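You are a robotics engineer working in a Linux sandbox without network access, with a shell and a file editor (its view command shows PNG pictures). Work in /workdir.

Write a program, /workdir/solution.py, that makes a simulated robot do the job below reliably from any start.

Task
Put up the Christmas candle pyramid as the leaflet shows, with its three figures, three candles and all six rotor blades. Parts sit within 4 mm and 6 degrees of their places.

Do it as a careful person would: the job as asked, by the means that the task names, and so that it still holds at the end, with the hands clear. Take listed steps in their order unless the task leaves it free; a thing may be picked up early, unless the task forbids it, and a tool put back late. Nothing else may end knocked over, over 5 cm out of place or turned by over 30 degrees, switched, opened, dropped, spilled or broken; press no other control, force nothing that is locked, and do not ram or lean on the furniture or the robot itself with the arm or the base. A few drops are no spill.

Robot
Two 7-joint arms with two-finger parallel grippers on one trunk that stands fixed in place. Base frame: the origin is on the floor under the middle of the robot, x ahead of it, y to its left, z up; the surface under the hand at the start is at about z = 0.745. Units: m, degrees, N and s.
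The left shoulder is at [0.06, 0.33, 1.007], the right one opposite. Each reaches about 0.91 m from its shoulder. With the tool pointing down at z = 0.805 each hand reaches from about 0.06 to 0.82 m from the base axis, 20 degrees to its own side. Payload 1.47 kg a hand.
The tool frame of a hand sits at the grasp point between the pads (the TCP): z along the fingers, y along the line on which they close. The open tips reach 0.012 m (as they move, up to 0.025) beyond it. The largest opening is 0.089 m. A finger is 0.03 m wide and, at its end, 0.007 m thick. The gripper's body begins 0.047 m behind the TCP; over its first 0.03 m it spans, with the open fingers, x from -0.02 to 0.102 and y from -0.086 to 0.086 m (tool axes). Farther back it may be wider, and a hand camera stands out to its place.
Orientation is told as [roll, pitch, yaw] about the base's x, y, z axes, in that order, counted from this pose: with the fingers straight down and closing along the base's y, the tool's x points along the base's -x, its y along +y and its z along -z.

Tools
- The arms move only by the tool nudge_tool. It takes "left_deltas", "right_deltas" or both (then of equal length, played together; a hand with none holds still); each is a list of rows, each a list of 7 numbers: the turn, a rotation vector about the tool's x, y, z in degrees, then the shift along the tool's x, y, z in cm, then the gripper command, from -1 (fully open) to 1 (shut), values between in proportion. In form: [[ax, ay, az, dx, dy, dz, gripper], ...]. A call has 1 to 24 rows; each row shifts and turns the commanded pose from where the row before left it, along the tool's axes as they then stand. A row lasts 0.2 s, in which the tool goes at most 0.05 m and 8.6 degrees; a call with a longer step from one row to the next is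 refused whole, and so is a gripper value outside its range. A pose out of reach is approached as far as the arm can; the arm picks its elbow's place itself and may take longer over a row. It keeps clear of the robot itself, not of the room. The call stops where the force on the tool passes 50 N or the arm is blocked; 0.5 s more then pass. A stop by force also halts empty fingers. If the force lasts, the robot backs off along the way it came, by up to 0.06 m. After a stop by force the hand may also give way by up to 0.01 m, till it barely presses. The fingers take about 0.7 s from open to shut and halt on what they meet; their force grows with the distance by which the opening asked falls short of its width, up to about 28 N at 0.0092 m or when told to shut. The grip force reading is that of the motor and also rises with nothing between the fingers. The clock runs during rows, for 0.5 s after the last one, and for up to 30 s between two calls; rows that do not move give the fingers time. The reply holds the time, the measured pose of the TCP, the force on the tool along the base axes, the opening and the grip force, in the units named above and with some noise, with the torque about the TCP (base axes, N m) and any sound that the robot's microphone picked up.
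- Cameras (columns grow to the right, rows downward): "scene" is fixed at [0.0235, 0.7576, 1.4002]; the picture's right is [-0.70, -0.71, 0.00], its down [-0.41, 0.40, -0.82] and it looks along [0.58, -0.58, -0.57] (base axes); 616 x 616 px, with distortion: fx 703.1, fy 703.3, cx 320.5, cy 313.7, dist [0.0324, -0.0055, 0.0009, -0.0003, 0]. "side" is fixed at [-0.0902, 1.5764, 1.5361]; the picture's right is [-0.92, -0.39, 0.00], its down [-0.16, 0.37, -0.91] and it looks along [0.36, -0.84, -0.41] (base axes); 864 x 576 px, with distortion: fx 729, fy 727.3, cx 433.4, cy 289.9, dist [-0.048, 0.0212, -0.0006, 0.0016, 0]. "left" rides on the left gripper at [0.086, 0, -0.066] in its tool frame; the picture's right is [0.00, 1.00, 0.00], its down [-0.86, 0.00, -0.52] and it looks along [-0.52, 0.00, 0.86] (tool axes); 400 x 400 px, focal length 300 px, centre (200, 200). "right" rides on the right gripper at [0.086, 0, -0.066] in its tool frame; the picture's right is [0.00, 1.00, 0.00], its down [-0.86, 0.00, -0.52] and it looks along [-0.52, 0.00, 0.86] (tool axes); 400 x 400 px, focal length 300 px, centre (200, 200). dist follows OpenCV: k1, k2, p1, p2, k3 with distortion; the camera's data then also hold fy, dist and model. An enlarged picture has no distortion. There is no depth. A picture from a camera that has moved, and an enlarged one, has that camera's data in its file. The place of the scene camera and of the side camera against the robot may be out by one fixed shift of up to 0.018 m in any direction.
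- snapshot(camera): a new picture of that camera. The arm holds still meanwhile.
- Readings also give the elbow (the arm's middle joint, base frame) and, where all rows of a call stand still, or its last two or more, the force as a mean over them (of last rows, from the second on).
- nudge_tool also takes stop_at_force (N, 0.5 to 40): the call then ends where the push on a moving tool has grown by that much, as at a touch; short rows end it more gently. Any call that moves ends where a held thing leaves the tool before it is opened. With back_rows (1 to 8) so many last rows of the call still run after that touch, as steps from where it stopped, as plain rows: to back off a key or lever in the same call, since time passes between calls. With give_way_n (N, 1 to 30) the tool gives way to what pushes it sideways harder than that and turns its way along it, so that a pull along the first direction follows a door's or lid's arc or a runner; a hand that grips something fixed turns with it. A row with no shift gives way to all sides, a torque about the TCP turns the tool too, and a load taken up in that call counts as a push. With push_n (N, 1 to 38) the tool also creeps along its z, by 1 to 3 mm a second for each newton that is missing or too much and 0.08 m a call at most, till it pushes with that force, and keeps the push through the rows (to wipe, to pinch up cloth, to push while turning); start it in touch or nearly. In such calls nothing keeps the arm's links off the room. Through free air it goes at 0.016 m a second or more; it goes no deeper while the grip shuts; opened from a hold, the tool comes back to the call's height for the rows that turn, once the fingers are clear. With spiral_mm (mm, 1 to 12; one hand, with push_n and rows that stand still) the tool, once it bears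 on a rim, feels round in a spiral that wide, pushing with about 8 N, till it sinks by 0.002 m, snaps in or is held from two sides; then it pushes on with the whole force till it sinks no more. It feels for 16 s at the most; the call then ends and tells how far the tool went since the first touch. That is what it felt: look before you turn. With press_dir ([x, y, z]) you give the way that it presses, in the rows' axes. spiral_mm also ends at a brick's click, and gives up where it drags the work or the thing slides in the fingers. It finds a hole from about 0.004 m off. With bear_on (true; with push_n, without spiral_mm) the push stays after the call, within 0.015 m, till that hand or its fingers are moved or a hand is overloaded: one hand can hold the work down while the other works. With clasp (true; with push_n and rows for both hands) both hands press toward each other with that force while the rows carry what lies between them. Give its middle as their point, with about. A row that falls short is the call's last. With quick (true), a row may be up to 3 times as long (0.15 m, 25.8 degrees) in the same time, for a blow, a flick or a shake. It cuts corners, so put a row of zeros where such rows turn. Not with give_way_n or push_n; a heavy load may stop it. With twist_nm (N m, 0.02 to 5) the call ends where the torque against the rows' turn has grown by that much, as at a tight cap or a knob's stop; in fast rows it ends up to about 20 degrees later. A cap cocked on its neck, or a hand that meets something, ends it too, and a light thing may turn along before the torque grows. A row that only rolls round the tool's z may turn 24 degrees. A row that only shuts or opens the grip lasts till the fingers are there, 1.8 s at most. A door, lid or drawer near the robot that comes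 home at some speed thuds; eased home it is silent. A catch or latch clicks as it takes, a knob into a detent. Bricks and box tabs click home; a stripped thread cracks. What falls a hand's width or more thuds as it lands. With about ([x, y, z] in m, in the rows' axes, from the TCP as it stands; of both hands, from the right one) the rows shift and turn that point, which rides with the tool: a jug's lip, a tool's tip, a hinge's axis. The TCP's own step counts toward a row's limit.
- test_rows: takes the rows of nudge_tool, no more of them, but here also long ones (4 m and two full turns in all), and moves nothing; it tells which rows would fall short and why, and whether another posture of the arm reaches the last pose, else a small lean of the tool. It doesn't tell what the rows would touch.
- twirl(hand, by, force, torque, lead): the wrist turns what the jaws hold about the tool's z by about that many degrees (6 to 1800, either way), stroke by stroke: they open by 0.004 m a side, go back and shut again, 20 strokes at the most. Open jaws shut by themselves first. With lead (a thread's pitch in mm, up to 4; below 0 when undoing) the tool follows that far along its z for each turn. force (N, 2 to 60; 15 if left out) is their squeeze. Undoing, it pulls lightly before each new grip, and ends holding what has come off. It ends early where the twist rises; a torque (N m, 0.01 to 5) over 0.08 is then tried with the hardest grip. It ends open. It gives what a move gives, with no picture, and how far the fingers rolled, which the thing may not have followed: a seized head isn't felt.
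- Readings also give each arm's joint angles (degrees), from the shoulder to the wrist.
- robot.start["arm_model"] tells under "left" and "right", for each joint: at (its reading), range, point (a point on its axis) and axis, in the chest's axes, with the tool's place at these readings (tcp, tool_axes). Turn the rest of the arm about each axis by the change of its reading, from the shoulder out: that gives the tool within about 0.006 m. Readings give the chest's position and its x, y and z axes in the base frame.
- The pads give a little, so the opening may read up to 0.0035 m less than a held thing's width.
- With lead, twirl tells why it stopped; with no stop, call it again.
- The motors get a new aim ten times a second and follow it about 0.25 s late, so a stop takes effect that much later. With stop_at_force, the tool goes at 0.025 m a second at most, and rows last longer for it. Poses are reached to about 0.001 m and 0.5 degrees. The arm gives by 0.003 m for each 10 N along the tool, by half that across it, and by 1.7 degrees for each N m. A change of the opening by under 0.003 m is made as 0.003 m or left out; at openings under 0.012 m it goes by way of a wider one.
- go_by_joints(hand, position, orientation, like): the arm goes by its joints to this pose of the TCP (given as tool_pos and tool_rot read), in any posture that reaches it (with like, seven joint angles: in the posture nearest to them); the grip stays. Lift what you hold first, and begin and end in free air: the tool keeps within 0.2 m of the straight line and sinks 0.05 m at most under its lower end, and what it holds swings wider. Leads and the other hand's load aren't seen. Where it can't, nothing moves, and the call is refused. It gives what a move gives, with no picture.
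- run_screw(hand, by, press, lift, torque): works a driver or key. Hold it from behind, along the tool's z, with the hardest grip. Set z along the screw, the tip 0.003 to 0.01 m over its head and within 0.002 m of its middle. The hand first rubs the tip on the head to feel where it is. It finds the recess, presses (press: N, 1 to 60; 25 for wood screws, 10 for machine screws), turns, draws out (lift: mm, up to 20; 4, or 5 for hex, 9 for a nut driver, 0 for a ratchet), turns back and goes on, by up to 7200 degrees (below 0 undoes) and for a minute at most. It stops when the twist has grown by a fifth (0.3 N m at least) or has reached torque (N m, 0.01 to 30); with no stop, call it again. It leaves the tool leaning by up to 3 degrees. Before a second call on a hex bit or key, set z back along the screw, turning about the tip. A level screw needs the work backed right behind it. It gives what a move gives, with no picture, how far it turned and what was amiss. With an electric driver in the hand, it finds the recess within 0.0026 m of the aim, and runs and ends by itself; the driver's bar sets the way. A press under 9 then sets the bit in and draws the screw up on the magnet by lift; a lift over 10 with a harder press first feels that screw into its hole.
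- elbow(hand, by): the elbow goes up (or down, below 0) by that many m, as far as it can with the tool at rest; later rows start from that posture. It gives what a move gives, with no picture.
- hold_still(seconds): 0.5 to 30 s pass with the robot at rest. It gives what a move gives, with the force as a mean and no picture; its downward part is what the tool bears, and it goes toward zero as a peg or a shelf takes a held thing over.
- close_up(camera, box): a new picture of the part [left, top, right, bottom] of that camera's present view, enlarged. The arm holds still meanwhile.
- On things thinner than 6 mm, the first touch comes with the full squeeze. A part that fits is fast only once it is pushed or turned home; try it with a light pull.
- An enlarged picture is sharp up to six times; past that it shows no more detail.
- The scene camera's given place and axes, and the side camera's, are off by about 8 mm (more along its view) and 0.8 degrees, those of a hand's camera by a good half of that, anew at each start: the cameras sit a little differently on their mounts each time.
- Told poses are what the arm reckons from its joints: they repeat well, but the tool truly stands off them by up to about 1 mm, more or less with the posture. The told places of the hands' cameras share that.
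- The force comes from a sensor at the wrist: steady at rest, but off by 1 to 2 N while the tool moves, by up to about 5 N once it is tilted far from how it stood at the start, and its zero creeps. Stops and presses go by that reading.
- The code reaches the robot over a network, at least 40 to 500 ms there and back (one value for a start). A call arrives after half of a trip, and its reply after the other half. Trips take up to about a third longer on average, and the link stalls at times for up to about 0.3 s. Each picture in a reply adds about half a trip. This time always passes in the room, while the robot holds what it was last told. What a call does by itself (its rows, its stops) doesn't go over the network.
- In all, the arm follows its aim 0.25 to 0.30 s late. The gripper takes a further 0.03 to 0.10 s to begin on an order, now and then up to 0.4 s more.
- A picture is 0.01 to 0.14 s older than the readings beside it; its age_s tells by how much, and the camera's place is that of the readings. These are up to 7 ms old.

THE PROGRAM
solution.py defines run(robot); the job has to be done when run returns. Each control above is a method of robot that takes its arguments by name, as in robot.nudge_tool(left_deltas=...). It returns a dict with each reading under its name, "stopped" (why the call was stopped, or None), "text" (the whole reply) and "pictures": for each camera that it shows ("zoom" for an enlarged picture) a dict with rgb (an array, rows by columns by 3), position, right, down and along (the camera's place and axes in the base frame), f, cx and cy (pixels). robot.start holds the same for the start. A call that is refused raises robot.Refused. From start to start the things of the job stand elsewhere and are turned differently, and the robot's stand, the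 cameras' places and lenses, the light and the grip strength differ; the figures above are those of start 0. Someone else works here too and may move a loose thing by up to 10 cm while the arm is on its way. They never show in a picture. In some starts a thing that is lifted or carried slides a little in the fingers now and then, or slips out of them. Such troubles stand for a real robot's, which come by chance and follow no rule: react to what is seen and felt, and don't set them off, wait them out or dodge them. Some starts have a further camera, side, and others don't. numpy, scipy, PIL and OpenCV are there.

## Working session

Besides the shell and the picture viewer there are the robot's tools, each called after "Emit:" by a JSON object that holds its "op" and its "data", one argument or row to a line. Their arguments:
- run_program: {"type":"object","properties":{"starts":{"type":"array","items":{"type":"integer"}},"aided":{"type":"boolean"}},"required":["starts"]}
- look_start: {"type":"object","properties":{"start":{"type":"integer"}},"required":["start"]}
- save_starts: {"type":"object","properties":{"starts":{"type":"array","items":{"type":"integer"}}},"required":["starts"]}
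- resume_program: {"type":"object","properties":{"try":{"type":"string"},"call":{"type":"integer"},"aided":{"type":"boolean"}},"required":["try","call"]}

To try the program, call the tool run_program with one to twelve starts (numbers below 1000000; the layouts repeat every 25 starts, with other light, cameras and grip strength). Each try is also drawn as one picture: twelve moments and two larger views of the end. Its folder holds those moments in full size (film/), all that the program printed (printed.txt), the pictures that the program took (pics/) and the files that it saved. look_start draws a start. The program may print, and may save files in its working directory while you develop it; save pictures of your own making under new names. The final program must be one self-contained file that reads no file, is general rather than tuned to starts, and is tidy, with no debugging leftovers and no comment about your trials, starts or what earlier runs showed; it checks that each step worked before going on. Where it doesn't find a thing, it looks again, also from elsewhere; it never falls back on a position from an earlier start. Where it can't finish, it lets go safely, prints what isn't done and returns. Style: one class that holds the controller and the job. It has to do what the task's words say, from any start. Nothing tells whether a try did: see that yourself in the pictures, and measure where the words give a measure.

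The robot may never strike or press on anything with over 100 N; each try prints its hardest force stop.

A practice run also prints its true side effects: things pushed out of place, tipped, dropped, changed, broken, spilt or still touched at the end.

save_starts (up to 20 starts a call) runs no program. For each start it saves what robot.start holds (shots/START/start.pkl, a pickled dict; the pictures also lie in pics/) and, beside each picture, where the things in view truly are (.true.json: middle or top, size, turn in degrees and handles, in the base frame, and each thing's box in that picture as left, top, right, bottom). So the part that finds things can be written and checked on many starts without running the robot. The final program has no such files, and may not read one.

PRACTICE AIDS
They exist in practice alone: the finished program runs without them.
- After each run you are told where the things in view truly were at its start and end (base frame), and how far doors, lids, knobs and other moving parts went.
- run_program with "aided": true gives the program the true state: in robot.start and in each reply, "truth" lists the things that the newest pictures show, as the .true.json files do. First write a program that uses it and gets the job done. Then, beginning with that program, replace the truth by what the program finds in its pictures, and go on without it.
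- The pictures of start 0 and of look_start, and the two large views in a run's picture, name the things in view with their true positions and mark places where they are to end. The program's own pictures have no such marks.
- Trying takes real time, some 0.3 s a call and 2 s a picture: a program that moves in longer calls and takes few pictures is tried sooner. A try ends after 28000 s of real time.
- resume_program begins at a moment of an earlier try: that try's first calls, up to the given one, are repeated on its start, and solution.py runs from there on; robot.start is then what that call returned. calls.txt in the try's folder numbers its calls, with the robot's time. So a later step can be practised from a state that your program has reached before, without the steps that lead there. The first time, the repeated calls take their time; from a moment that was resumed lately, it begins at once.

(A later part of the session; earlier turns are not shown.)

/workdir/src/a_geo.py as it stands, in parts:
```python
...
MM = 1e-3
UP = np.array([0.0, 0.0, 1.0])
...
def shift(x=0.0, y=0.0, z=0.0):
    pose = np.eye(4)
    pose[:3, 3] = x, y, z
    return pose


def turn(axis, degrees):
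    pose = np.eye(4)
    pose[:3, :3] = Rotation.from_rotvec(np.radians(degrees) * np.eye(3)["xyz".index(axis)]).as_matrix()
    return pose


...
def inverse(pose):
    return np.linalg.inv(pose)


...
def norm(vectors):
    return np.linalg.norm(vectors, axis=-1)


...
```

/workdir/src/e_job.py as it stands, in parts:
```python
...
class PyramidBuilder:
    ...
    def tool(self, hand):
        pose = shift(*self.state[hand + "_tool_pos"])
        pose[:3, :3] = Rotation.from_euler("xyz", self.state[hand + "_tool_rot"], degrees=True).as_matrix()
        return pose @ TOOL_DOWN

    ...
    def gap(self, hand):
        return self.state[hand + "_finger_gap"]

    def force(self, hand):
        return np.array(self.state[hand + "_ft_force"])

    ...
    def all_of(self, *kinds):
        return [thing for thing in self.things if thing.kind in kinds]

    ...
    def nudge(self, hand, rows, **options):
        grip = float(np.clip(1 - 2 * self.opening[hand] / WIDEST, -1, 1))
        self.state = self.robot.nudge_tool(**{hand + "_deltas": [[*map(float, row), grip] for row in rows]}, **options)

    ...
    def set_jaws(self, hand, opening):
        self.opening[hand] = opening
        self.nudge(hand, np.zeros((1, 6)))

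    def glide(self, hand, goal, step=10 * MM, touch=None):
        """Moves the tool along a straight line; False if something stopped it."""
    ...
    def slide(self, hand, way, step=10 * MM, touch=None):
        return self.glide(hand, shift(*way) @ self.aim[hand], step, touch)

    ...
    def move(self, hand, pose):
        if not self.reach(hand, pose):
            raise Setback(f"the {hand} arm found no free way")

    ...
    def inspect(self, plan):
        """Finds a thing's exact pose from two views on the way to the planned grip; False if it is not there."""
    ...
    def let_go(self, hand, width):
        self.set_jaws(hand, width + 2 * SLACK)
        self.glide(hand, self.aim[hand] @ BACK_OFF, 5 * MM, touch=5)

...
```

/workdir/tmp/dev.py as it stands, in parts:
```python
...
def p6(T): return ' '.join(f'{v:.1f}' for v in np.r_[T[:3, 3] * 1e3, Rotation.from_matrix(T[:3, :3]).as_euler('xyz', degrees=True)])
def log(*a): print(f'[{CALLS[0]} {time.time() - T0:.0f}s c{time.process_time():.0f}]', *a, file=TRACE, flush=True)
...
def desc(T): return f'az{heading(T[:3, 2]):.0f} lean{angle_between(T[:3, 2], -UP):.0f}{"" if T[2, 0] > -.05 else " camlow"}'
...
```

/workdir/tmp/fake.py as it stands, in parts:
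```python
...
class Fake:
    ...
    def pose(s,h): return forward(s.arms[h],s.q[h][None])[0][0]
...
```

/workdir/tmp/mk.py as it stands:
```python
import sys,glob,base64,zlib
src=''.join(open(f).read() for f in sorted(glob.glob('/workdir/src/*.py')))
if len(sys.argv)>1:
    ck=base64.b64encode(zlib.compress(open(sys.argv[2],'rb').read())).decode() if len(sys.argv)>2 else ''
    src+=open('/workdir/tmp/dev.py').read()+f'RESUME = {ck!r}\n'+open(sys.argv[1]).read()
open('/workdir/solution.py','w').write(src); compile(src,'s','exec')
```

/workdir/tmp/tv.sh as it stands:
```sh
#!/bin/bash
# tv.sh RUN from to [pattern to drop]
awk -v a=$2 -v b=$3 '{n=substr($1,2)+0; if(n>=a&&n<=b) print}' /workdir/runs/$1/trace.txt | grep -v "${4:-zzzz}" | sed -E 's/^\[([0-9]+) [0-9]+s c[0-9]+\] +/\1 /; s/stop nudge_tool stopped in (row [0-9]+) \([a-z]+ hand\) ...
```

```bash
cd /workdir && W=210 tmp/tv.sh 023_start64 580 745 'detect\|appraise' | head -120; sed -n 600,660p runs/023_start64/calls.txt | cut -c1-200
```

```text
582 touch row 18 [[-0.7, -0.3, 0.6]]
583 inserted True -1.2 1.3 -0.7 0.3 0.1 -0.1 F [-0.9 -0.1 7. ]
583 pecks [[-0.7, 0.1, -0.3], [-1.2, 1.3, -0.7]]
583 letgo gap 0.0158 F [-0.9 -0.1 7. ]
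586 fit#241 hub p [125] sup 0.76 by [ 0.4 0.5 -0.2] [ 0. -0.1 -0.1] -> 555.8 63.7 889.1 -0.1 0.1 -154.4
586 VERIFIED hub True
586 TAKE blade 566.6 -239.0 764.9 -1.1 2.0 -90.0 right cost 2.9 w9 az94 lean17 
593 fit#242 blade p [126] sup 0.92 by [1. 0.2 0.8] [-0.5 0.2 0.5] -> 567.3 -238.9 765.3 -1.4 1.5 -89.6
595 fit#243 blade p [126, 127] sup 0.88 by [0. 0.1 0.6] [ 1.3 -1.6 -0.4] -> 567.6 -238.8 767.0 0.2 2.8 -89.9
600 lifted gap 0.0094 F [-0.4 1.3 0.3]
603 fit#244 hub p [128] sup 0.83 by [-1.2 -2.8 0.5] [-0.3 -0.1 0.1] -> 557.3 61.7 889.5 0.1 0.4 145.7
603 fit#245 hub p [128] sup 0.40 by [-0.2 -2.8 0.5] [-0.4 0.2 -4.7] -> 557.2 61.6 889.6 0.3 0.0 160.9
603 fit#246 hub p [128] sup 0.41 by [ 0.7 -2.5 0.4] [-0.5 0. 5. ] -> 557.3 61.6 889.5 0.4 -0.0 -169.4
603 fit#247 hub p [128] sup 0.84 by [ 1.4 -1.8 0.5] [-0.3 -0.3 0.1] -> 557.3 61.7 889.6 0.3 0.2 -154.3
603 fit#248 hub p [128] sup 0.41 by [ 1.9 -1.1 0.5] [-0.4 0. -4.8] -> 557.2 61.6 889.6 0.2 -0.2 -139.2
603 fit#249 hub p [128] sup 0.42 by [ 2.1 -0.1 0.5] [-0.4 -0.1 5. ] -> 557.2 61.6 889.5 0.1 -0.3 -109.4
603 fit#250 hub p [128] sup 0.84 by [1.9 0.9 0.5] [-0.2 -0.5 0.1] -> 557.3 61.7 889.6 0.4 -0.0 -94.3
603 fit#251 hub p [128] sup 0.84 by [-0.7 0.3 0.6] [-0.1 -0.3 0.1] -> 557.4 61.7 889.5 -0.1 0.3 145.7
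603 fit#252 hub p [128] sup 0.41 by [-0.8 0.2 0.5] [-0.3 0. -4.6] -> 557.2 61.6 889.4 0.3 0.0 161.0
603 fit#253 hub p [128] sup 0.41 by [-0.8 0.2 0.5] [-0.3 0. 5. ] -> 557.3 61.6 889.4 0.3 -0.1 -169.4
603 fit#254 hub p [128] sup 0.82 by [-1. 0.1 0.6] [-0.2 -0.3 0.1] -> 557.3 61.7 889.5 0.3 0.2 -154.3
603 fit#255 hub p [128] sup 0.42 by [-1. -0. 0.5] [-0.3 0.1 -4.7] -> 557.2 61.6 889.4 0.2 -0.3 -139.1
603 fit#256 hub p [128] sup 0.40 by [-1. -0.1 0.5] [-0.2 0. 4.9] -> 557.3 61.7 889.4 0.0 -0.2 -109.5
603 fit#257 hub p [128] sup 0.82 by [-1. -0.2 0.6] [-0.3 -0.2 0.1] -> 557.3 61.7 889.5 0.2 -0.3 -94.3
604 fit#258 blade p [129] sup 0.27 by [ 0.9 -0.2 0.3] [-0.4 -0.7 0.6] -> 529.2 12.9 949.7 0.8 -0.2 -93.4
604 fit#259 blade p [129] sup 0.34 by [ 2.4 -0.2 0.9] [-1.1 -4.1 1.1] -> 530.4 12.9 949.9 4.3 -0.8 -92.9
604 SLID?
614 fit#260 finger p [130] sup 0.73 by [ 2.4 -0.4 -0.9] [ 0. 0. -0.] -> 2.4 -0.3 -0.9 0.0 0.0 -0.0
614 fit#261 blade p [129] sup 0.32 by [ 1.9 -2. -4.4] [ 0.2 -3.9 0.5] -> 530.4 11.1 945.6 4.0 0.5 -93.4
614 fit#262 blade p [129] sup 0.26 by [ 2.4 -1.8 -7. ] [ 4.1 -1.7 2.9] -> 528.9 8.4 944.7 1.6 -9.7 -91.4
614 fit#263 blade p [129] sup 0.22 by [ 1.7 -1.3 -6.2] [ 1.5 -4.6 -1.4] -> 531.0 14.9 947.1 4.8 15.9 -94.2
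614 fit#264 blade p [129] sup 0.28 by [-1.7 1.1 -0.9] [-0.3 -0.3 -2.1] -> 527.8 5.5 947.1 0.4 -30.1 -96.2
614 fit#265 blade p [129] sup 0.29 by [ 0.6 -2.7 -1.4] [-5.1 -2.7 -3.6] -> 531.6 18.4 950.3 3.7 25.3 -96.0
614 fit#266 blade p [129] sup 0.35 by [-0.9 0. 0. ] [-0.1 0.2 -1.3] -> 530.5 11.0 945.6 3.7 0.4 -94.8
614 fit#267 blade p [129] sup 0.37 by [-0.1 0. -0.1] [ 0.1 0.1 -0.2] -> 530.5 11.0 945.6 3.7 0.5 -94.9
614 fit#268 blade p [129, 130] sup 0.52 by [ 0.5 -1. -0.6] [-1. 0.8 0.4] -> 528.8 12.1 948.2 -0.6 -1.0 -93.5
614 fit#269 blade p [129, 130] sup 0.51 by [ 0.6 0.8 -10.3] [12.9 -0.2 0.2] -> 528.9 12.1 948.2 -0.6 -1.1 -93.7
614 fit#270 blade p [129, 130] sup 0.52 by [ 0.3 -5.1 8.3] [-14.9 1.6 0.6] -> 528.8 12.1 948.2 -0.5 -0.9 -93.5
614 fit#271 blade p [129, 130] sup 0.20 by [ 1.1 -3.3 -9.4] [ 1.4 -2.9 1.8] -> 529.3 2.0 939.7 3.2 -28.3 -93.7
614 fit#272 blade p [129, 130] sup 0.13 by [ 0.7 5.5 -3.9] [ 5.5 -1.2 -0.7] -> 529.9 23.0 955.3 1.1 35.7 -94.2
614 fit#273 blade p [129, 130] sup 0.58 by [-0.1 0. 0.1] [-0.1 0.5 -0.2] -> 528.9 12.1 948.2 -1.0 -1.0 -93.7
614 fit#274 blade p [129] sup 0.27 by [ 0.1 -0. 0.1] [-0.1 -0.1 0.1] -> 529.0 12.0 948.2 -0.9 -1.1 -93.7
614 MEASURED 2 -0.0 0.0 0.0 0.0 0.0 0.0
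616 fit#275 hub p [128, 130, 131] sup 0.62 by [ 0.1 -0.1 -0.4] [ 0.1 0.1 -0.1] -> 557.4 61.7 889.2 0.2 0.2 -154.3
618 fit#276 blade p [132] sup 0.32 by [-0.2 0.1 0.2] [-0.3 -0.3 -1.1] -> 555.8 43.5 921.5 -0.3 -0.2 -96.1
618 fit#277 blade p [132] sup 0.47 by [ 1.6 -2. -0.6] [-2.9 -0.9 1.5] -> 555.5 41.4 918.5 0.5 -2.8 -93.4
618 SLID?
618 fit#278 hub p [128, 130, 131, 132] sup 0.64 by [0. 0. 0.1] [-0. 0.1 0. ] -> 557.4 61.6 889.3 0.2 0.1 -154.3
619 insert az88 lean15 seat 556.0 43.7 903.3 0.2 -0.1 -94.3 from 0.3 0.3 15.0 -0.3 -0.1 -0.1 F [0. 1.1 0.6]
621 touch row 17 [[0.2, 1.1, 1.9]]
622 inserted True -0.1 1.3 0.1 0.3 0.4 -0.1 F [0.1 0.7 7. ]
622 pecks [[-0.0, 0.2, 0.7], [-0.1, 1.3, 0.1]]
622 letgo gap 0.0094 F [0.1 0.7 7. ]
625 fit#279 hub p [133] sup 0.36 by [ 0.2 -4.3 -0.4] [ 1.8 -0.4 0.5] -> 557.9 58.7 888.8 -1.5 -0.5 146.2
625 fit#280 hub p [133] sup 0.20 by [ 0.4 -2.5 0.4] [-0.3 -0.5 1.8] -> 558.0 59.5 889.7 0.4 0.7 167.5
625 fit#281 hub p [133] sup 0.24 by [ 0.2 -2. 0. ] [-1.7 -1.1 3. ] -> 558.0 59.2 889.3 2.0 1.0 -171.3
625 fit#282 hub p [133] sup 0.62 by [ 0.7 -3.8 0.1] [3. 0.2 0.9] -> 557.9 59.0 889.4 -2.6 1.3 -153.5
625 fit#283 hub p [133] sup 0.24 by [ 0.2 -1.6 0.1] [-1.1 -1.2 1.3] -> 558.1 59.4 889.4 1.8 0.2 -133.0
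625 fit#284 hub p [133] sup 0.25 by [-0.1 -1.3 0.1] [-3. -1.4 10.8] -> 558.2 58.8 889.5 2.5 -2.2 -103.5
625 fit#285 hub p [133] sup 0.37 by [ 0. -3. -0.4] [ 1.1 -0.5 1. ] -> 558.0 58.6 888.9 0.6 1.3 -93.3
625 fit#286 hub p [133] sup 0.36 by [ 4.1 -1.5 0.6] [1.6 2.6 0.8] -> 558.3 59.4 889.4 -4.9 -0.2 146.4
625 fit#287 hub p [133] sup 0.21 by [ 2.5 -0.1 0.2] [ 1.2 -0.5 2. ] -> 558.6 59.8 889.2 -6.3 3.0 167.5
625 fit#288 hub p [133] sup 0.29 by [1.8 0.6 0.4] [0.8 1.8 2.4] -> 557.9 59.8 889.3 -6.0 1.2 -172.0
625 fit#289 hub p [133] sup 0.70 by [0.1 1.1 1. ] [-0.3 0.3 1. ] -> 557.9 59.6 889.9 -4.8 2.5 -153.5
625 fit#290 hub p [133] sup 0.29 by [-1.9 0.8 0.5] [ 0.5 -1.2 -2.4] -> 557.8 59.9 889.4 -4.5 4.1 -136.8
625 fit#291 hub p [133] sup 0.23 by [-3. 0.1 0.6] [ 0.3 -0.9 -0.5] -> 557.4 59.7 889.5 -4.3 3.5 -114.9
625 fit#292 hub p [133] sup 0.38 by [-4.2 -1.4 0.6] [ 1.6 -2.1 0.6] -> 557.4 59.5 889.5 -2.9 4.6 -93.7
625 fit#293 blade p [133] sup 0.79 by [-0.2 -0.2 0.4] [ 1.1 0.5 -0.2] -> 556.9 40.1 903.4 -0.9 10.5 -93.7
625 VERIFIED blade True
625 TAKE blade 698.0 -238.9 766.0 -1.7 2.5 -89.7 right cost 2.2 w9 az103 lean8 
630 fit#294 blade p [134] sup 0.93 by [2.9 0.3 0.3] [-0.8 0.5 0.4] -> 700.5 -238.6 765.6 -2.2 1.7 -89.3
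632 fit#295 blade p [134, 135] sup 0.86 by [0.2 0.1 0.2] [ 0.6 -1.5 -0.3] -> 701.0 -238.5 766.3 -0.7 2.2 -89.5
637 lifted gap 0.0086 F [-0.4 0.9 -1.7]
638 stop go_by_joints stopped (right hand): the held thing left the tool; the commanded pose [[0.2, 1.0, 1.2]]
638 SOUND ['heard: thud']
638 LOSE blade
638 SETBACK in check_load : the blade slipped out of the fingers
638 SEARCH ['blade'] 1
648 racks []
648 ENTER [('blade', 0.31, 930, -174, 752, 32)] 
648 TAKE blade 632.1 -239.0 766.0 -2.1 2.5 -89.7 right cost 2.2 w9 az106 lean8 
654 fit#296 blade p [139] sup 0.23 by [-0.8 -1.5 0.2] [-0.5 0.2 -4.3] -> 634.7 -240.5 765.8 -2.2 2.0 -94.0
654 LOSE blade
654 SETBACK in take : the blade is not where it was
654 SEARCH ['blade'] 1
664 racks []
664 ENTER [('blade', 0.18, 778, -278, 764, 11)] 
664 TAKE blade 778.4 -277.9 763.7 10.8 2.4 -94.5 right cost 1.8 w9 az30 lean13 
670 fit#297 blade p [143] sup 0.83 by [-0.1 -0.9 1.1] [-3.1 2.6 1.2] -> 777.3 -278.9 762.2 8.4 -0.8 -93.3
672 fit#298 blade p [143, 144] sup 0.71 by [-0.7 0.7 2.8] [ 2.1 1.4 -0.1] -> 776.6 -278.1 766.6 7.0 1.2 -93.4
677 lifted gap 0.0094 F [0.7 0.6 0.4]
684 fit#299 hub p [145] sup 0.43 by [ 1.8 -0.9 -0.8] [ 2.6 -0.2 -1.5] -> 558.0 60.8 889.2 -7.1 1.2 145.0
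684 fit#300 hub p [145] sup 0.30 by [ 0.5 0.1 -0.4] [ 1.4 -1.4 -7.6] -> 557.8 60.5 889.5 -6.6 3.4 158.8
684 fit#301 hub p [145] sup 0.33 by [-0.2 1. -0.3] [-0.5 -1.1 3.3] -> 557.4 60.6 889.6 -4.2 3.5 -170.1
684 fit#302 hub p [145] sup 0.80 by [-0.8 1. -0.4] [ 0.7 0.1 -0.1] -> 557.1 60.9 889.5 -5.5 2.7 -153.6
684 fit#303 hub p [145] sup 0.32 by [-2.1 0.9 -0.3] [ 0.1 -0.2 -4.6] -> 556.9 60.7 889.5 -4.8 2.7 -138.1
684 fit#304 hub p [145] sup 0.28 by [-3.6 0.1 -0.6] [ 1.9 -3.1 3.7] -> 556.9 60.9 889.3 -2.6 5.3 -109.6
684 fit#305 hub p [145] sup 0.33 by [-4. -0.5 -0.4] [ 1.3 -2.4 0.8] -> 556.8 60.7 889.5 -2.5 3.9 -92.5
684 fit#306 hub p [145] sup 0.45 by [ 2.5 -0.4 -0.3] [ 3. -1.1 -1.6] -> 558.2 61.0 888.8 -8.1 2.1 144.7
684 fit#307 hub p [145] sup 0.30 by [1.1 0.9 0.3] [ 1.6 -1.5 -7.5] -> 558.0 60.7 889.3 -6.9 3.8 158.8
684 fit#308 hub p [145] sup 0.31 by [0.2 2.1 0.2] [-0.4 -1.3 3.2] -> 557.6 60.8 889.1 -4.4 4.1 -170.3
684 fit#309 hub p [145] sup 0.80 by [-0.8 2.2 0.4] [ 0.5 0.4 -0.1] -> 557.1 61.0 889.3 -5.6 2.7 -153.7
684 fit#310 hub p [145] sup 0.33 by [-2.4 1.9 0.3] [-0.1 -0.2 -4.4] -> 556.9 60.8 889.2 -4.7 2.9 -138.0
684 fit#311 hub p [145] sup 0.27 by [-4.2 1. 0. ] [ 1.4 -2.9 3.9] -> 557.0 61.0 888.9 -2.8 5.2 -109.6
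684 fit#312 hub p [145] sup 0.33 by [-4.9 0.1 0.2] [ 1.2 -2.7 1. ] -> 556.9 60.9 889.1 -2.3 4.2 -92.4
685 fit#313 blade p [146] sup 0.40 by [ 0.5 -0. 0.1] [ 0.3 -0.8 -0.2] -> 539.4 108.0 952.1 -0.7 -6.1 86.6
685 fit#314 blade p [146] sup 0.72 by [-0.8 1.2 -0.3] [ 1.3 -5. 1.7] -> 540.3 109.3 950.8 -4.9 -7.2 89.0
685 SLID?
686 fit#315 blade p [146] sup 0.71 by [-1. 0.6 0.3] [ 1.2 -4.9 1.9] -> 540.3 108.7 951.5 -4.7 -7.1 89.2
686 fit#316 blade p [146] sup 0.59 by [ -1.2 0.2 -10.2] [-12.2 -0.2 1.7] -> 539.4 109.1 951.0 -0.6 -7.6 88.6
686 fit#317 blade p [146] sup 0.50 by [-1. 3.4 8.9] [12.3 -1.2 1.8] -> 539.4 107.9 952.7 -0.6 -4.0 88.6
686 fit#318 blade p [146] sup 0.59 by [ 0.7 1.9 -0.9] [ 3.1 0.1 -0.8] -> 539.7 119.8 949.9 0.5 -38.8 85.6
686 fit#319 blade p [146] sup 0.31 by [ 0.6 -0.8 -2. ] [-0.3 -0.9 -0.3] -> 538.8 99.8 954.3 -0.9 24.5 86.2
686 fit#320 blade p [146] sup 0.72 by [ 0.1 0.3 -0.4] [ 0. -0.6 -0.2] -> 540.3 109.0 951.1 -5.4 -7.1 89.1
686 fit#321 blade p [146] sup 0.74 by [ 0. 0. -0.1] [-0. -0.1 -0. ] -> 540.3 109.1 951.0 -5.5 -7.1 89.0
686 MEASURED 1 1.0 -1.2 -1.3 -5.3 -1.4 2.3
688 fit#322 hub p [145, 147] sup 0.77 by [ 0.2 -0.1 0.5] [ 0.1 0.1 -0.3] -> 557.2 60.9 889.9 -5.6 2.6 -154.0
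690 fit#323 blade p [148] sup 0.57 by [0.7 0.5 0.4] [ 0. -0.4 -0.2] -> 558.8 75.8 923.7 0.2 -6.3 86.0
690 fit#324 blade p [148] sup 0.60 by [ 1.1 -0.8 0.4] [-2.9 -0.3 -0.6] -> 558.9 74.2 926.0 0.2 -3.3 85.6
690 fit#325 hub p [145, 147, 148] sup 0.76 by [ 0.1 0.1 -0.1] [-0. 0. -0.] -> 557.2 61.0 889.9 -5.6 2.6 -154.0
600 859.0 s nudge_tool
601 860.7 s go_by_joints
602 861.9 s go_by_joints
603 862.0 s snapshot
604 863.9 s close_up
605 865.2 s nudge_tool
606 867.7 s go_by_joints
607 869.1 s go_by_joints
608 870.6 s go_by_joints
609 872.2 s go_by_joints
610 872.2 s close_up
611 873.8 s go_by_joints
612 875.2 s go_by_joints
613 876.6 s go_by_joints
614 878.1 s go_by_joints
615 882.2 s nudge_tool
616 882.3 s close_up
617 883.6 s nudge_tool
618 883.7 s close_up
619 885.5 s nudge_tool
620 886.3 s nudge_tool
621 890.2 s nudge_tool
622 892.0 s nudge_tool
623 893.4 s nudge_tool
624 895.8 s nudge_tool
625 895.9 s close_up
626 900.7 s nudge_tool
627 902.5 s go_by_joints
628 903.7 s go_by_joints
629 904.6 s go_by_joints
630 904.6 s snapshot
631 906.8 s nudge_tool
632 906.8 s close_up
633 907.9 s nudge_tool
634 909.5 s nudge_tool
635 911.1 s nudge_tool
636 912.1 s nudge_tool
637 914.7 s nudge_tool
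638 917.8 s go_by_joints
639 918.8 s nudge_tool
640 920.2 s go_by_joints
641 922.4 s go_by_joints
642 922.5 s snapshot
643 925.2 s go_by_joints
644 927.1 s go_by_joints
645 927.1 s snapshot
646 929.1 s go_by_joints
647 931.0 s go_by_joints
648 931.0 s snapshot
649 942.8 s nudge_tool
650 945.1 s go_by_joints
651 946.9 s go_by_joints
652 948.8 s go_by_joints
653 950.6 s go_by_joints
654 950.7 s snapshot
655 951.9 s nudge_tool
656 953.2 s go_by_joints
657 954.4 s go_by_joints
658 954.4 s snapshot
659 956.4 s go_by_joints
660 958.3 s go_by_joints
```

```bash
cd /workdir && cat tmp/show.py tmp/look.py tmp/fake.py tmp/t1.py; cat runs/023_start64/printed.txt | tail -20
```

```text
exec(open('/workdir/tmp/o.py').read())
SH=dict(SHAPES,finger=FINGER)
def load(run): return pickle.load(open(glob.glob(f'/workdir/runs/{run}/log.pkl')[0],'rb'))
def vw(L,n):
    d=L['pics'][n]; v=make_view(cv2.imdecode(d['jpg'],1),d['pose'],d['f'],d['centre'],d['tool'],d['gap']); v.n=n; v.side=d['hand']; v.load=[(SH[d['load'][0]],v.tool@d['load'][1])] if d['load'] else []; v.held=d['load'] and d['load'][0]; return v
def showfit(L,k,scale=1.5,which=-1):
    F=L['fits'][k]; n=sorted({s[0] for s in F['sights']})[which]; v=vw(L,n); v.pose=F.get('poses',{}).get(n,v.pose)
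    if v.held==F['sights'][0][1]: v.load=[]
    im=cv2.resize(v.rgb[...,::-1],None,fx=scale,fy=scale,interpolation=cv2.INTER_CUBIC)
    for m,s,o in F['sights']:
        if m==n:
            p,w=visible_edges(v,SH[s],F['pose']@o,[(SH[a],b) for a,b in F['others']],500)
            for u in (project(v,p)+.5)*scale-.5: cv2.circle(im,tuple(np.round(u*8).astype(int).tolist()),5,(255,255,0),-1,cv2.LINE_AA,3)
    cv2.putText(im,f'#{k} p{n}',(4,16),0,.55,(0,255,255),2); return im
if __name__=='__main__':
    L=load(sys.argv[1]); sc=float(sys.argv[3])
    ims=[cv2.resize(vw(L,int(a[1:])).rgb[...,::-1],None,fx=sc,fy=sc) if a[0]=='p' else showfit(L,int(a),sc) for a in sys.argv[4:]]
    cv2.imwrite('/workdir/tmp/a.png',mont(ims,int(sys.argv[2])))
exec(open('tmp/show.py').read().split("if __name__")[0])
# look.py RUN x y z half scale pics...: crops round a point from those pictures that show it
L=load(sys.argv[1]); P=np.array(list(map(float,sys.argv[2:5]))); half=float(sys.argv[5]); a,b=map(int,sys.argv[6:8]); ims=[]
for n in range(a,min(b,len(L['pics']))):
    v=vw(L,n); u=project(v,P); d=apply(inverse(v.pose),P)[2]
    if d>0.03 and framed(v,u,0):
        s=half*v.f/d; M=np.array([[120/s,0,120-u[0]*120/s],[0,120/s,120-u[1]*120/s]])
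        im=cv2.warpAffine(v.rgb[...,::-1],M,(240,240),flags=cv2.INTER_CUBIC); cv2.putText(im,f'p{n} {v.side[0]} {u.round()}',(4,16),0,.5,(0,255,255),1); ims.append(im)
cv2.imwrite('tmp/a.png',mont(ims[:18],6)); print(len(ims))
exec(open('/workdir/tmp/o.py').read())
def desc(T): return f'az{heading(T[:3, 2]):.0f} ln{angle_between(T[:3, 2], -UP):.0f}{"" if T[2, 0] > -.05 else "L"}'
class Fake:
    class Refused(Exception): pass
    def __init__(s,layout):
        s.start=pickle.load(open(f'/workdir/shots/{layout%25}/start.pkl','rb')); s.arms={h:arm_chain(s.start,h) for h in HANDS}
        s.q={h:np.radians(s.start[h+'_joint angles']) for h in HANDS}; s.gap=dict.fromkeys(HANDS,WIDEST); s.n=0; s.talk=False; s.width=None; s.hops=[]
    def pose(s,h): return forward(s.arms[h],s.q[h][None])[0][0]
    def reply(s,stopped=None):
        s.n+=1; d={'stopped':stopped}
        for h in HANDS:
            T=s.pose(h); d|={h+'_tool_pos':T[:3,3],h+'_tool_rot':Rotation.from_matrix((T@TOOL_DOWN)[:3,:3]).as_euler('xyz',degrees=True),h+'_joint angles':np.degrees(s.q[h]),h+'_finger_gap':s.gap[h],h+'_ft_force':[0,0,0]}
        return d
    def nudge_tool(s,**k):
        h=[h for h in HANDS if h+'_deltas' in k][0]; T=s.pose(h); rows=np.array(k[h+'_deltas'])
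        for r in rows: T=T@screw(np.r_[r[3:6]/100,np.radians(r[:3])])
        s.gap[h]=(1-rows[-1,6])/2*WIDEST if rows[-1,6]<1 else s.width
        if np.abs(rows[:,:6]).max()>0:
            arm=s.arms[h]; wide=Record(**{**arm.__dict__,'low':arm.low-0.09,'high':arm.high+0.09}); q,c=solve(wide,T,s.q[h])
            if np.isinf(c[0]): print('   SHORT',h,p6(T).round(),np.degrees(s.q[h]).round()); return s.reply('short')
            s.q[h]=q[0]
        return s.reply()
    def go_by_joints(s,hand,position,orientation,like):
        s.hops.append((hand,s.q[hand],np.radians(like),s.q[HANDS[hand=='left']]))
        if s.talk: print('  hop',s.n+1,hand,np.degrees(s.q[hand]).round(),'->',np.round(like),(np.array(position)*1e3).round())
        s.q[hand]=np.radians(like); return s.reply()
def restore(path,layout):
    d=pickle.load(open(path,'rb')); r=Fake(layout); b=PyramidBuilder(r); r.n=d.pop('calls'); b.__dict__.update(d)
    b.things=[Record(shape=SHAPES[t['kind']],**t) for t in d['things']]
    for t in b.things: t.spins=getattr(t,'spins',0); t.presses=getattr(t,'presses',0); t.parent=None if t.parent is None else b.things[t.parent]
    b.held={h:None if i is None else b.things[i] for h,i in d['held'].items()}
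    for h in HANDS:
        r.q[h]=solve(b.arms[h],b.aim[h])[0][0]; r.gap[h]=b.held[h].width if b.held[h] else b.opening[h]
    r.n-=1; b.state=r.reply(); return r,b
exec(open('tmp/fake.py').read()); exec(open('tmp/show.py').read().split("if __name__")[0].split('\n',1)[1])
L=load('022_start50')
r,b=restore('runs/022_start50/ck886.pkl',50)
h=[h for h in HANDS if b.held[h]][0]; blade=b.held[h]; hub=b.all_of('hub')[0]
b.relocate(hub,L['fits'][430]['pose']); seat=b.free_seats('blade')[1][0]; b.held[h]=None
b.picture=lambda *a:vw(L,179)
b.check_rotor=lambda:print('check rotor')
t=time.time(); b.verify(h,blade,hub,seat); print(time.time()-t,p6(hub.pose),blade.parent is hub,p6(inverse(hub.pose@seat)@blade.pose))
v=vw(L,179); ims=[draw(v,[(t.shape,t.pose) for t in b.family(hub)],1.3)]
# the false slide
r,b=restore('runs/022_start50/ck289.pkl',50)
h=[h for h in HANDS if b.held[h]][0]; c=b.held[h]; was=c.gripped
v1,v2=vw(L,58),vw(L,59); v2.pose=L['fits'][111]['poses'][59]; v2.hand+=hand_bodies(v1.tool,v1.gap)
b.measure_grip([v1,v2]); print(p6(inverse(was)@c.gripped))
cv2.imwrite('tmp/a.png',mont(ims,1))
Setback: the candle did not go in.
Setback: the pillar did not go in.
Setback: the blade slipped out of the fingers.
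Setback: the blade is not where it was.
Setback: the blade is not where it was.
Setback: the blade is not where it was.
Setback: the blade is not where it was.
Setback: the blade can't be set in with this grip.
Setback: the blade can't be set in with this grip.
Setback: no grip suits the blade.
Not done: 1 x blade
dev stop
```

```bash
cd /workdir && cat > tmp/m5.py <<'EOF'
def main(b):
    thing = min([t for t in b.all_of('blade') if not t.parent], key=lambda t: norm(t.pose[:2, 3] - [0.698, -0.239]))
    plan = b.plan(thing); h = plan.hand
    log('plan', h, desc(thing.pose @ plan.grip), p6(plan.grip), 'tray', p6(b.all_of('blade tray')[0].pose))
    def rd(tag, still=True):
        if still: b.nudge(h, np.zeros((3, 6)))
        log('   ', tag, 'gap', b.gap(h), 'F', b.force(h), 'M', b.state[h + '_moment'], 'off', p6(inverse(b.aim[h]) @ b.tool(h)))
    for roll, side, yaw in ((0, 0, 0), (0, 0, 0), (-3, 0, 0), (3, 0, 0), (0, 1.5, 0), (0, -1.5, 0), (0, 0, 4), (0, 0, -4), (-6, 0, 0), (6, 0, 0)):
        if not b.inspect(plan): log('lost'); return
        log('TRIAL', roll, side, yaw, p6(thing.pose))
        goal = thing.pose @ shift(0, side * MM, 0) @ turn('z', yaw) @ turn('x', roll) @ plan.grip
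        b.move(h, goal @ shift(0, 0, -0.035))
        if b.glide(h, goal @ shift(0, 0, -0.01), 5 * MM, touch=5): b.glide(h, goal, 2 * MM, touch=4)
        rd('arrived', False); rd('still')
        b.set_jaws(h, 0); rd('shut', False); rd('still')
        for i in range(2):
            b.slide(h, 4 * MM * UP, 3 * MM, touch=15); rd('up', False)
        rd('still'); b.robot.close_up(camera='scene', box=[150, 100, 450, 400])
        b.slide(h, -8 * MM * UP, 2 * MM, touch=5); rd('down', False)
        b.let_go(h, plan.width)
EOF
python3 tmp/mk.py tmp/m5.py runs/023_start64/ck625.pkl
```

```text
(no output)
```

Emit:
{"op": "resume_program", "data": {
  "try": "023_start64",
  "call": 625,
  "aided": true
}}

```text
start 64: the program ran to its end; ended at 1113 s after 182 calls; force stops 0; side effects: none; picture: runs/024_start64/film.png
truly, at the start (base frame, m): pyramid plinth middle [0.556, 0.062, 0.76], turned -6.0 degrees; turntable middle [0.621, 0.254, 0.768], turned -89.0 degrees; wooden snowman middle [0.496, -0.163, 0.781], turned -90.0 degrees; wooden fir middle [0.43, -0.228, 0.756], turned 90.0 degrees; wooden fir middle [0.496, -0.328, 0.782], turned -90.0 degrees; slim red candle middle [0.456, -0.108, 0.772], turned -126.0 degrees; turned pillar middle [0.711, 0.417, 0.815], turned -89.0 degrees; slim red candle middle [0.673, -0.183, 0.778], turned 75.0 degrees; turned pillar middle [0.712, 0.358, 0.815], turned -89.0 degrees; slim red candle middle [0.602, -0.363, 0.772], turned 143.0 degrees; turned pillar middle [0.713, 0.298, 0.815], turned -89.0 degrees; pyramid shaft middle [0.714, 0.238, 0.812], turned -89.0 degrees; three-armed yoke middle [0.566, 0.373, 0.755], turned -89.0 degrees; rotor hub middle [0.525, 0.245, 0.774],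 turned -89.0 degrees; rotor blade middle [0.742, -0.161, 0.76], turned 113.0 degrees; rotor blade middle [0.698, -0.285, 0.767], turned -90.0 degrees
truly, at the end (base frame, m): pyramid plinth middle [0.556, 0.062, 0.76], turned -6.0 degrees; turntable middle [0.556, 0.062, 0.78], turned -95.0 degrees; wooden snowman middle [0.569, 0.033, 0.795], turned -109.0 degrees; wooden fir middle [0.574, 0.088, 0.796], turned 74.0 degrees; wooden fir middle [0.524, 0.064, 0.796], turned 157.0 degrees; slim red candle middle [0.627, 0.093, 0.79], turned -129.0 degrees; turned pillar middle [0.61, 0.023, 0.814], turned -96.0 degrees; slim red candle middle [0.494, 0.107, 0.79], turned -18.0 degrees; turned pillar middle [0.563, 0.127, 0.813], turned -96.0 degrees; slim red candle middle [0.549, -0.015, 0.79], turned 146.0 degrees; turned pillar middle [0.496, 0.034, 0.814], turned -66.0 degrees; pyramid shaft middle [0.556, 0.06, 0.839], turned -94.0 degrees; three-armed yoke middle [0.57, 0.051, 0.87], turned -126.0 degrees; rotor hub middle [0.556, 0.057, 0.913], turned -94.0 degrees; rotor blade middle [0.763, -0.154, 0.754], turned 83.0 degrees; rotor blade middle [0.72, -0.285, 0.769], turned -89.0 degrees
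```

```bash
cd /workdir; W=190 tmp/tv.sh 024_start64 0 2000 'detect\|appraise\|fit#\|letgo' | head -130
```

```text
625 plan right az103 lean8 6.2 0.0 30.4 180.0 -5.0 180.0 tray 600.2 -224.6 744.7 -0.0 -0.1 0.1
632 TRIAL 0 0 0 700.9 -238.5 766.4 -1.1 2.1 -89.3
635 arrived gap 0.0169 F [0.3 1.1 1.1] M [-0.19, 0.04, 0.01] off -0.2 0.4 0.6 0.0 0.1 -0.2
636 still gap 0.0169 F [0.2 1. 1. ] M [-0.17, 0.03, 0.02] off -0.2 0.5 0.2 0.0 0.1 -0.2
637 shut gap 0.0094 F [-0.1 1.1 0.9] M [-0.19, 0.03, 0.01] off -0.3 0.4 0.3 0.0 0.1 -0.2
638 still gap 0.0094 F [-0.1 1. 0.9] M [-0.16, 0.03, 0.02] off -0.3 0.4 0.3 0.0 0.1 -0.2
639 up gap 0.0094 F [0. 1.1 0.4] M [-0.18, 0.0, 0.01] off -0.0 0.5 0.1 -0.1 0.1 -0.2
640 up gap 0.0094 F [0.3 1.3 0.5] M [-0.21, 0.04, 0.01] off -0.0 0.1 0.1 0.0 0.1 -0.2
641 still gap 0.0094 F [0.3 1.2 0.3] M [-0.2, 0.04, 0.01] off -0.0 0.2 0.1 0.0 0.1 -0.2
643 down gap 0.0094 F [0.6 1.2 0.3] M [-0.18, 0.06, 0.01] off -0.1 0.1 -0.0 0.0 0.1 -0.2
650 TRIAL 0 0 0 702.5 -238.5 766.4 -2.3 2.3 -88.6
653 arrived gap 0.0173 F [0.3 0.8 0.7] M [-0.13, 0.04, 0.02] off 0.1 0.1 -0.3 -0.1 0.1 0.1
654 still gap 0.0173 F [0.7 0.9 0.9] M [-0.15, 0.09, 0.02] off 0.1 -0.0 -0.4 -0.1 0.1 0.1
655 shut gap 0.0094 F [-0.1 0.8 0.8] M [-0.13, 0.08, 0.01] off 0.1 -0.2 -0.3 0.0 0.1 0.1
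656 still gap 0.0094 F [0. 0.9 0.8] M [-0.13, 0.11, 0.0] off 0.1 -0.1 -0.3 0.0 0.1 0.1
657 up gap 0.0094 F [0.1 0.9 0.5] M [-0.15, 0.0, 0.01] off 0.2 -0.2 -0.7 -0.1 0.1 0.1
658 up gap 0.0094 F [0.4 0.9 0.6] M [-0.15, 0.05, 0.01] off 0.1 -0.1 -0.3 -0.1 0.1 0.1
659 still gap 0.0094 F [0.4 1.1 0.6] M [-0.19, 0.05, 0.01] off 0.1 -0.2 -0.1 -0.1 0.1 0.1
661 down gap 0.0094 F [-0.6 0.7 1.7] M [-0.14, 0.07, 0.02] off 0.1 -0.2 -0.8 0.0 0.1 0.1
668 TRIAL -3 0 0 703.6 -238.5 767.8 -5.0 3.1 -89.5
671 arrived gap 0.0173 F [0.4 1. 0.9] M [-0.17, 0.04, 0.04] off -0.4 0.8 -0.1 -0.0 0.0 -0.1
672 still gap 0.0173 F [0.6 1.2 0.9] M [-0.2, 0.06, 0.05] off -0.4 0.9 -0.3 -0.0 0.0 -0.1
673 shut gap 0.0094 F [-0.4 0.9 0.7] M [-0.21, 0.1, 0.05] off -0.4 -0.5 0.2 0.0 0.0 0.0
674 still gap 0.0094 F [-0.4 0.8 0.7] M [-0.17, 0.1, 0.04] off -0.3 -0.4 0.2 -0.0 0.0 -0.1
675 up gap 0.0094 F [0.9 1.4 0.5] M [-0.22, 0.05, 0.05] off -0.3 0.6 -0.6 -0.1 0.0 -0.1
676 up gap 0.0094 F [-0.1 0.9 0.7] M [-0.15, -0.04, 0.02] off -0.3 0.7 -0.0 -0.0 0.0 -0.1
677 still gap 0.0094 F [0. 1. 0.7] M [-0.16, -0.02, 0.03] off -0.3 0.7 0.2 -0.0 0.0 -0.1
679 down gap 0.0094 F [0. 0.9 1.6] M [-0.15, 0.04, 0.04] off 0.1 0.2 -0.5 -0.0 0.0 -0.1
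686 TRIAL 3 0 0 705.7 -238.2 766.6 -5.3 1.4 -89.0
689 arrived gap 0.0173 F [0.4 0.7 0.8] M [-0.13, 0.04, 0.03] off -0.4 0.4 -0.1 0.2 0.2 -0.0
690 still gap 0.0173 F [0.5 0.7 0.9] M [-0.14, 0.05, 0.03] off -0.3 0.4 -0.2 0.2 0.2 -0.0
691 shut gap 0.0094 F [0. 0.8 0.8] M [-0.14, 0.04, 0.01] off -0.4 0.3 -0.0 0.2 0.2 0.1
692 still gap 0.0094 F [-0.2 1. 0.8] M [-0.16, 0.04, 0.01] off -0.4 0.3 -0.1 0.2 0.2 0.1
693 up gap 0.0094 F [ 0.3 1.3 -1.8] M [-0.17, 0.03, 0.0] off -0.1 0.4 0.3 0.2 0.2 0.1
694 up gap 0.0094 F [-0.1 1.2 -1.6] M [-0.18, 0.0, 0.0] off -0.1 0.3 0.6 0.1 0.2 0.1
695 still gap 0.0094 F [ 0. 1.1 -1.6] M [-0.17, -0.01, 0.0] off -0.0 0.3 0.5 0.1 0.2 0.1
697 down gap 0.0094 F [-1.1 1. 2. ] M [-0.16, 0.04, 0.02] off 0.3 0.6 -0.4 0.2 0.2 -0.0
704 TRIAL 0 1.5 0 707.3 -238.1 767.0 -5.8 3.1 -88.9
707 arrived gap 0.0173 F [0.4 1. 0.7] M [-0.17, 0.04, 0.02] off 0.0 0.6 -0.4 0.1 -0.0 -0.2
708 still gap 0.0173 F [0.5 0.9 0.7] M [-0.15, 0.06, 0.04] off -0.1 0.6 -0.4 0.1 -0.0 -0.2
709 shut gap 0.0086 F [-0.4 1.1 0.7] M [-0.18, 0.06, 0.02] off 0.0 0.4 -0.3 0.1 -0.0 -0.2
710 still gap 0.0086 F [-0.3 1.1 0.8] M [-0.19, 0.09, 0.03] off 0.0 0.4 -0.3 0.1 -0.0 -0.2
711 up gap 0.0086 F [0.3 0.8 0.6] M [-0.18, 0.1, 0.04] off -0.3 0.5 0.1 0.0 -0.0 -0.2
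712 up gap 0.0086 F [0.4 1.4 0.6] M [-0.24, 0.04, 0.04] off -0.1 0.5 -0.1 0.1 -0.0 -0.2
713 still gap 0.0086 F [0.2 1.2 0.6] M [-0.2, 0.01, 0.04] off -0.1 0.6 0.1 0.1 -0.0 -0.2
715 down gap 0.0086 F [-0.8 1.1 2.3] M [-0.2, 0.0, 0.01] off -0.1 0.3 -0.7 0.1 -0.0 -0.2
722 TRIAL 0 -1.5 0 710.8 -237.8 768.0 -5.8 2.6 -88.6
725 arrived gap 0.0173 F [0.1 1.2 1. ] M [-0.2, 0.0, 0.03] off 0.1 0.8 0.9 0.2 -0.1 -0.1
726 still gap 0.0173 F [0.2 1.2 1.1] M [-0.21, 0.0, 0.03] off 0.1 0.8 0.5 0.2 -0.1 -0.1
727 shut gap 0.0094 F [-0.5 1.3 1.2] M [-0.25, -0.03, 0.01] off 0.1 0.7 0.5 0.2 -0.1 0.0
728 still gap 0.0094 F [-0.7 1.2 1.1] M [-0.23, -0.03, 0.02] off 0.1 0.7 0.5 0.2 -0.1 0.0
729 up gap 0.0086 F [ 0.1 1.2 -1.5] M [-0.19, -0.03, 0.0] off -0.1 0.5 1.1 0.2 -0.1 0.0
730 up gap 0.0086 F [-0.4 1.6 -1.5] M [-0.25, -0.08, 0.0] off 0.0 0.4 1.2 0.1 -0.1 0.0
731 still gap 0.0086 F [-0.1 1.6 -1.6] M [-0.23, -0.04, 0.01] off 0.1 0.3 -0.2 0.1 -0.1 -0.1
733 down gap 0.0086 F [0. 0.7 1.9] M [-0.21, 0.09, 0.03] off 0.1 1.0 -1.0 0.2 -0.1 -0.1
740 TRIAL 0 0 4 711.6 -238.5 768.4 -5.6 3.5 -88.7
743 arrived gap 0.0173 F [0.3 1.1 0.9] M [-0.2, 0.02, 0.03] off 0.3 0.3 0.4 0.2 0.1 0.1
744 still gap 0.0173 F [0.3 1.1 0.8] M [-0.19, 0.03, 0.03] off 0.2 0.3 0.4 0.1 0.1 0.1
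745 shut gap 0.0094 F [-0.5 1.4 0.9] M [-0.23, 0.03, 0.01] off 0.3 0.1 0.4 0.2 0.1 0.1
746 still gap 0.0094 F [-0.7 1.4 1. ] M [-0.22, 0.01, 0.0] off 0.3 0.2 0.4 0.2 0.1 0.1
747 up gap 0.0094 F [ 0.5 0.9 -1.5] M [-0.18, -0.03, -0.02] off -0.5 1.0 1.1 0.1 0.0 0.2
748 up gap 0.0094 F [ 0.3 1.3 -1.1] M [-0.18, -0.01, -0.04] off -0.2 0.8 0.4 -0.0 0.1 0.2
749 still gap 0.0094 F [ 0.6 1.1 -1.3] M [-0.17, -0.02, -0.03] off -0.4 0.9 0.6 0.1 0.1 0.2
751 down gap 0.0094 F [-0.3 1.3 0.7] M [-0.24, 0.07, 0.02] off -0.4 0.6 -0.2 0.2 0.1 0.1
758 TRIAL 0 0 -4 714.6 -238.1 769.1 -5.4 3.5 -88.5
761 arrived gap 0.0173 F [0.1 1.3 0.9] M [-0.21, -0.01, 0.02] off 0.2 0.6 -0.3 0.1 -0.2 -0.1
762 still gap 0.0173 F [0.1 1.4 0.9] M [-0.22, -0.01, 0.03] off 0.1 0.7 -0.1 0.1 -0.2 -0.1
763 shut gap 0.0086 F [-0.5 1.4 1.1] M [-0.22, -0.04, 0.09] off 0.2 0.5 -0.2 0.1 -0.2 -0.2
764 still gap 0.0086 F [-0.8 1.4 1. ] M [-0.19, -0.05, 0.08] off 0.2 0.5 -0.2 0.1 -0.2 -0.2
765 up gap 0.0086 F [-0.2 1. -1.2] M [-0.22, -0.04, 0.08] off 0.0 0.5 1.5 0.1 -0.2 -0.2
766 up gap 0.0086 F [ 0. 1.2 -1.5] M [-0.25, -0.05, 0.11] off -0.1 0.3 0.7 -0.0 -0.2 -0.2
767 still gap 0.0094 F [-0.1 1. -1.5] M [-0.22, -0.04, 0.1] off -0.0 0.4 0.4 -0.0 -0.2 -0.2
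769 down gap 0.0094 F [-0.1 0.8 1.5] M [-0.21, 0.02, 0.06] off 0.1 0.8 -1.1 0.1 -0.2 -0.1
776 TRIAL -6 0 0 717.1 -239.3 769.6 -3.9 4.3 -88.9
779 arrived gap 0.0173 F [-0.1 1.3 0.6] M [-0.21, -0.04, 0.03] off 0.1 0.5 -0.0 -0.1 0.0 0.1
780 still gap 0.0173 F [0.2 1.4 0.8] M [-0.22, -0.01, 0.04] off 0.1 0.6 -0.3 -0.1 0.0 0.1
781 shut gap 0.0094 F [-0.4 1.3 1. ] M [-0.19, 0.05, 0.04] off 0.1 0.4 -0.4 -0.1 0.0 0.1
782 still gap 0.0094 F [-0.4 1.6 1. ] M [-0.22, 0.05, 0.05] off 0.1 0.4 -0.4 -0.1 0.0 0.1
783 up gap 0.0094 F [-0.1 1.3 -1.1] M [-0.22, -0.07, 0.03] off -0.3 0.5 1.6 -0.1 -0.1 0.1
784 up gap 0.0094 F [0.3 1.2 0.5] M [-0.19, 0.01, 0.03] off 0.1 1.3 0.1 -0.2 0.0 0.1
785 still gap 0.0094 F [0.3 1.2 0.5] M [-0.2, 0.02, 0.03] off 0.0 1.2 0.5 -0.1 0.0 0.1
787 down gap 0.0094 F [-0.2 1.2 1.9] M [-0.18, 0.02, 0.04] off 0.4 0.7 -0.4 -0.1 0.0 0.1
794 TRIAL 6 0 0 719.4 -239.2 769.0 -7.1 3.9 -88.6
797 arrived gap 0.0173 F [0.2 1.1 0.9] M [-0.2, 0.0, 0.01] off 0.7 0.2 0.5 0.0 -0.2 0.1
798 still gap 0.0173 F [0.1 1.1 0.8] M [-0.19, 0.0, 0.01] off 0.8 0.3 0.1 0.0 -0.2 0.1
799 shut gap 0.0094 F [-0.1 1.2 0.9] M [-0.22, 0.01, 0.0] off 0.8 0.2 0.2 0.0 -0.3 0.1
800 still gap 0.0094 F [-0.2 1.1 1.1] M [-0.19, 0.02, 0.0] off 0.8 0.2 0.2 0.0 -0.2 0.1
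801 up gap 0.0094 F [0.2 1.2 0.9] M [-0.2, 0.0, 0.01] off 0.6 0.1 -0.1 -0.1 -0.2 0.1
802 up gap 0.0094 F [0.4 0.8 1.1] M [-0.15, 0.04, 0.01] off 0.7 -0.0 -0.1 0.0 -0.2 0.1
803 still gap 0.0094 F [0.3 0.8 1. ] M [-0.15, 0.02, 0.01] off 0.7 -0.1 0.1 0.0 -0.2 0.1
805 down gap 0.0094 F [-0.1 1. 2.1] M [-0.14, 0.05, 0.02] off 0.7 0.1 -0.5 0.0 -0.2 0.1
807 end
```

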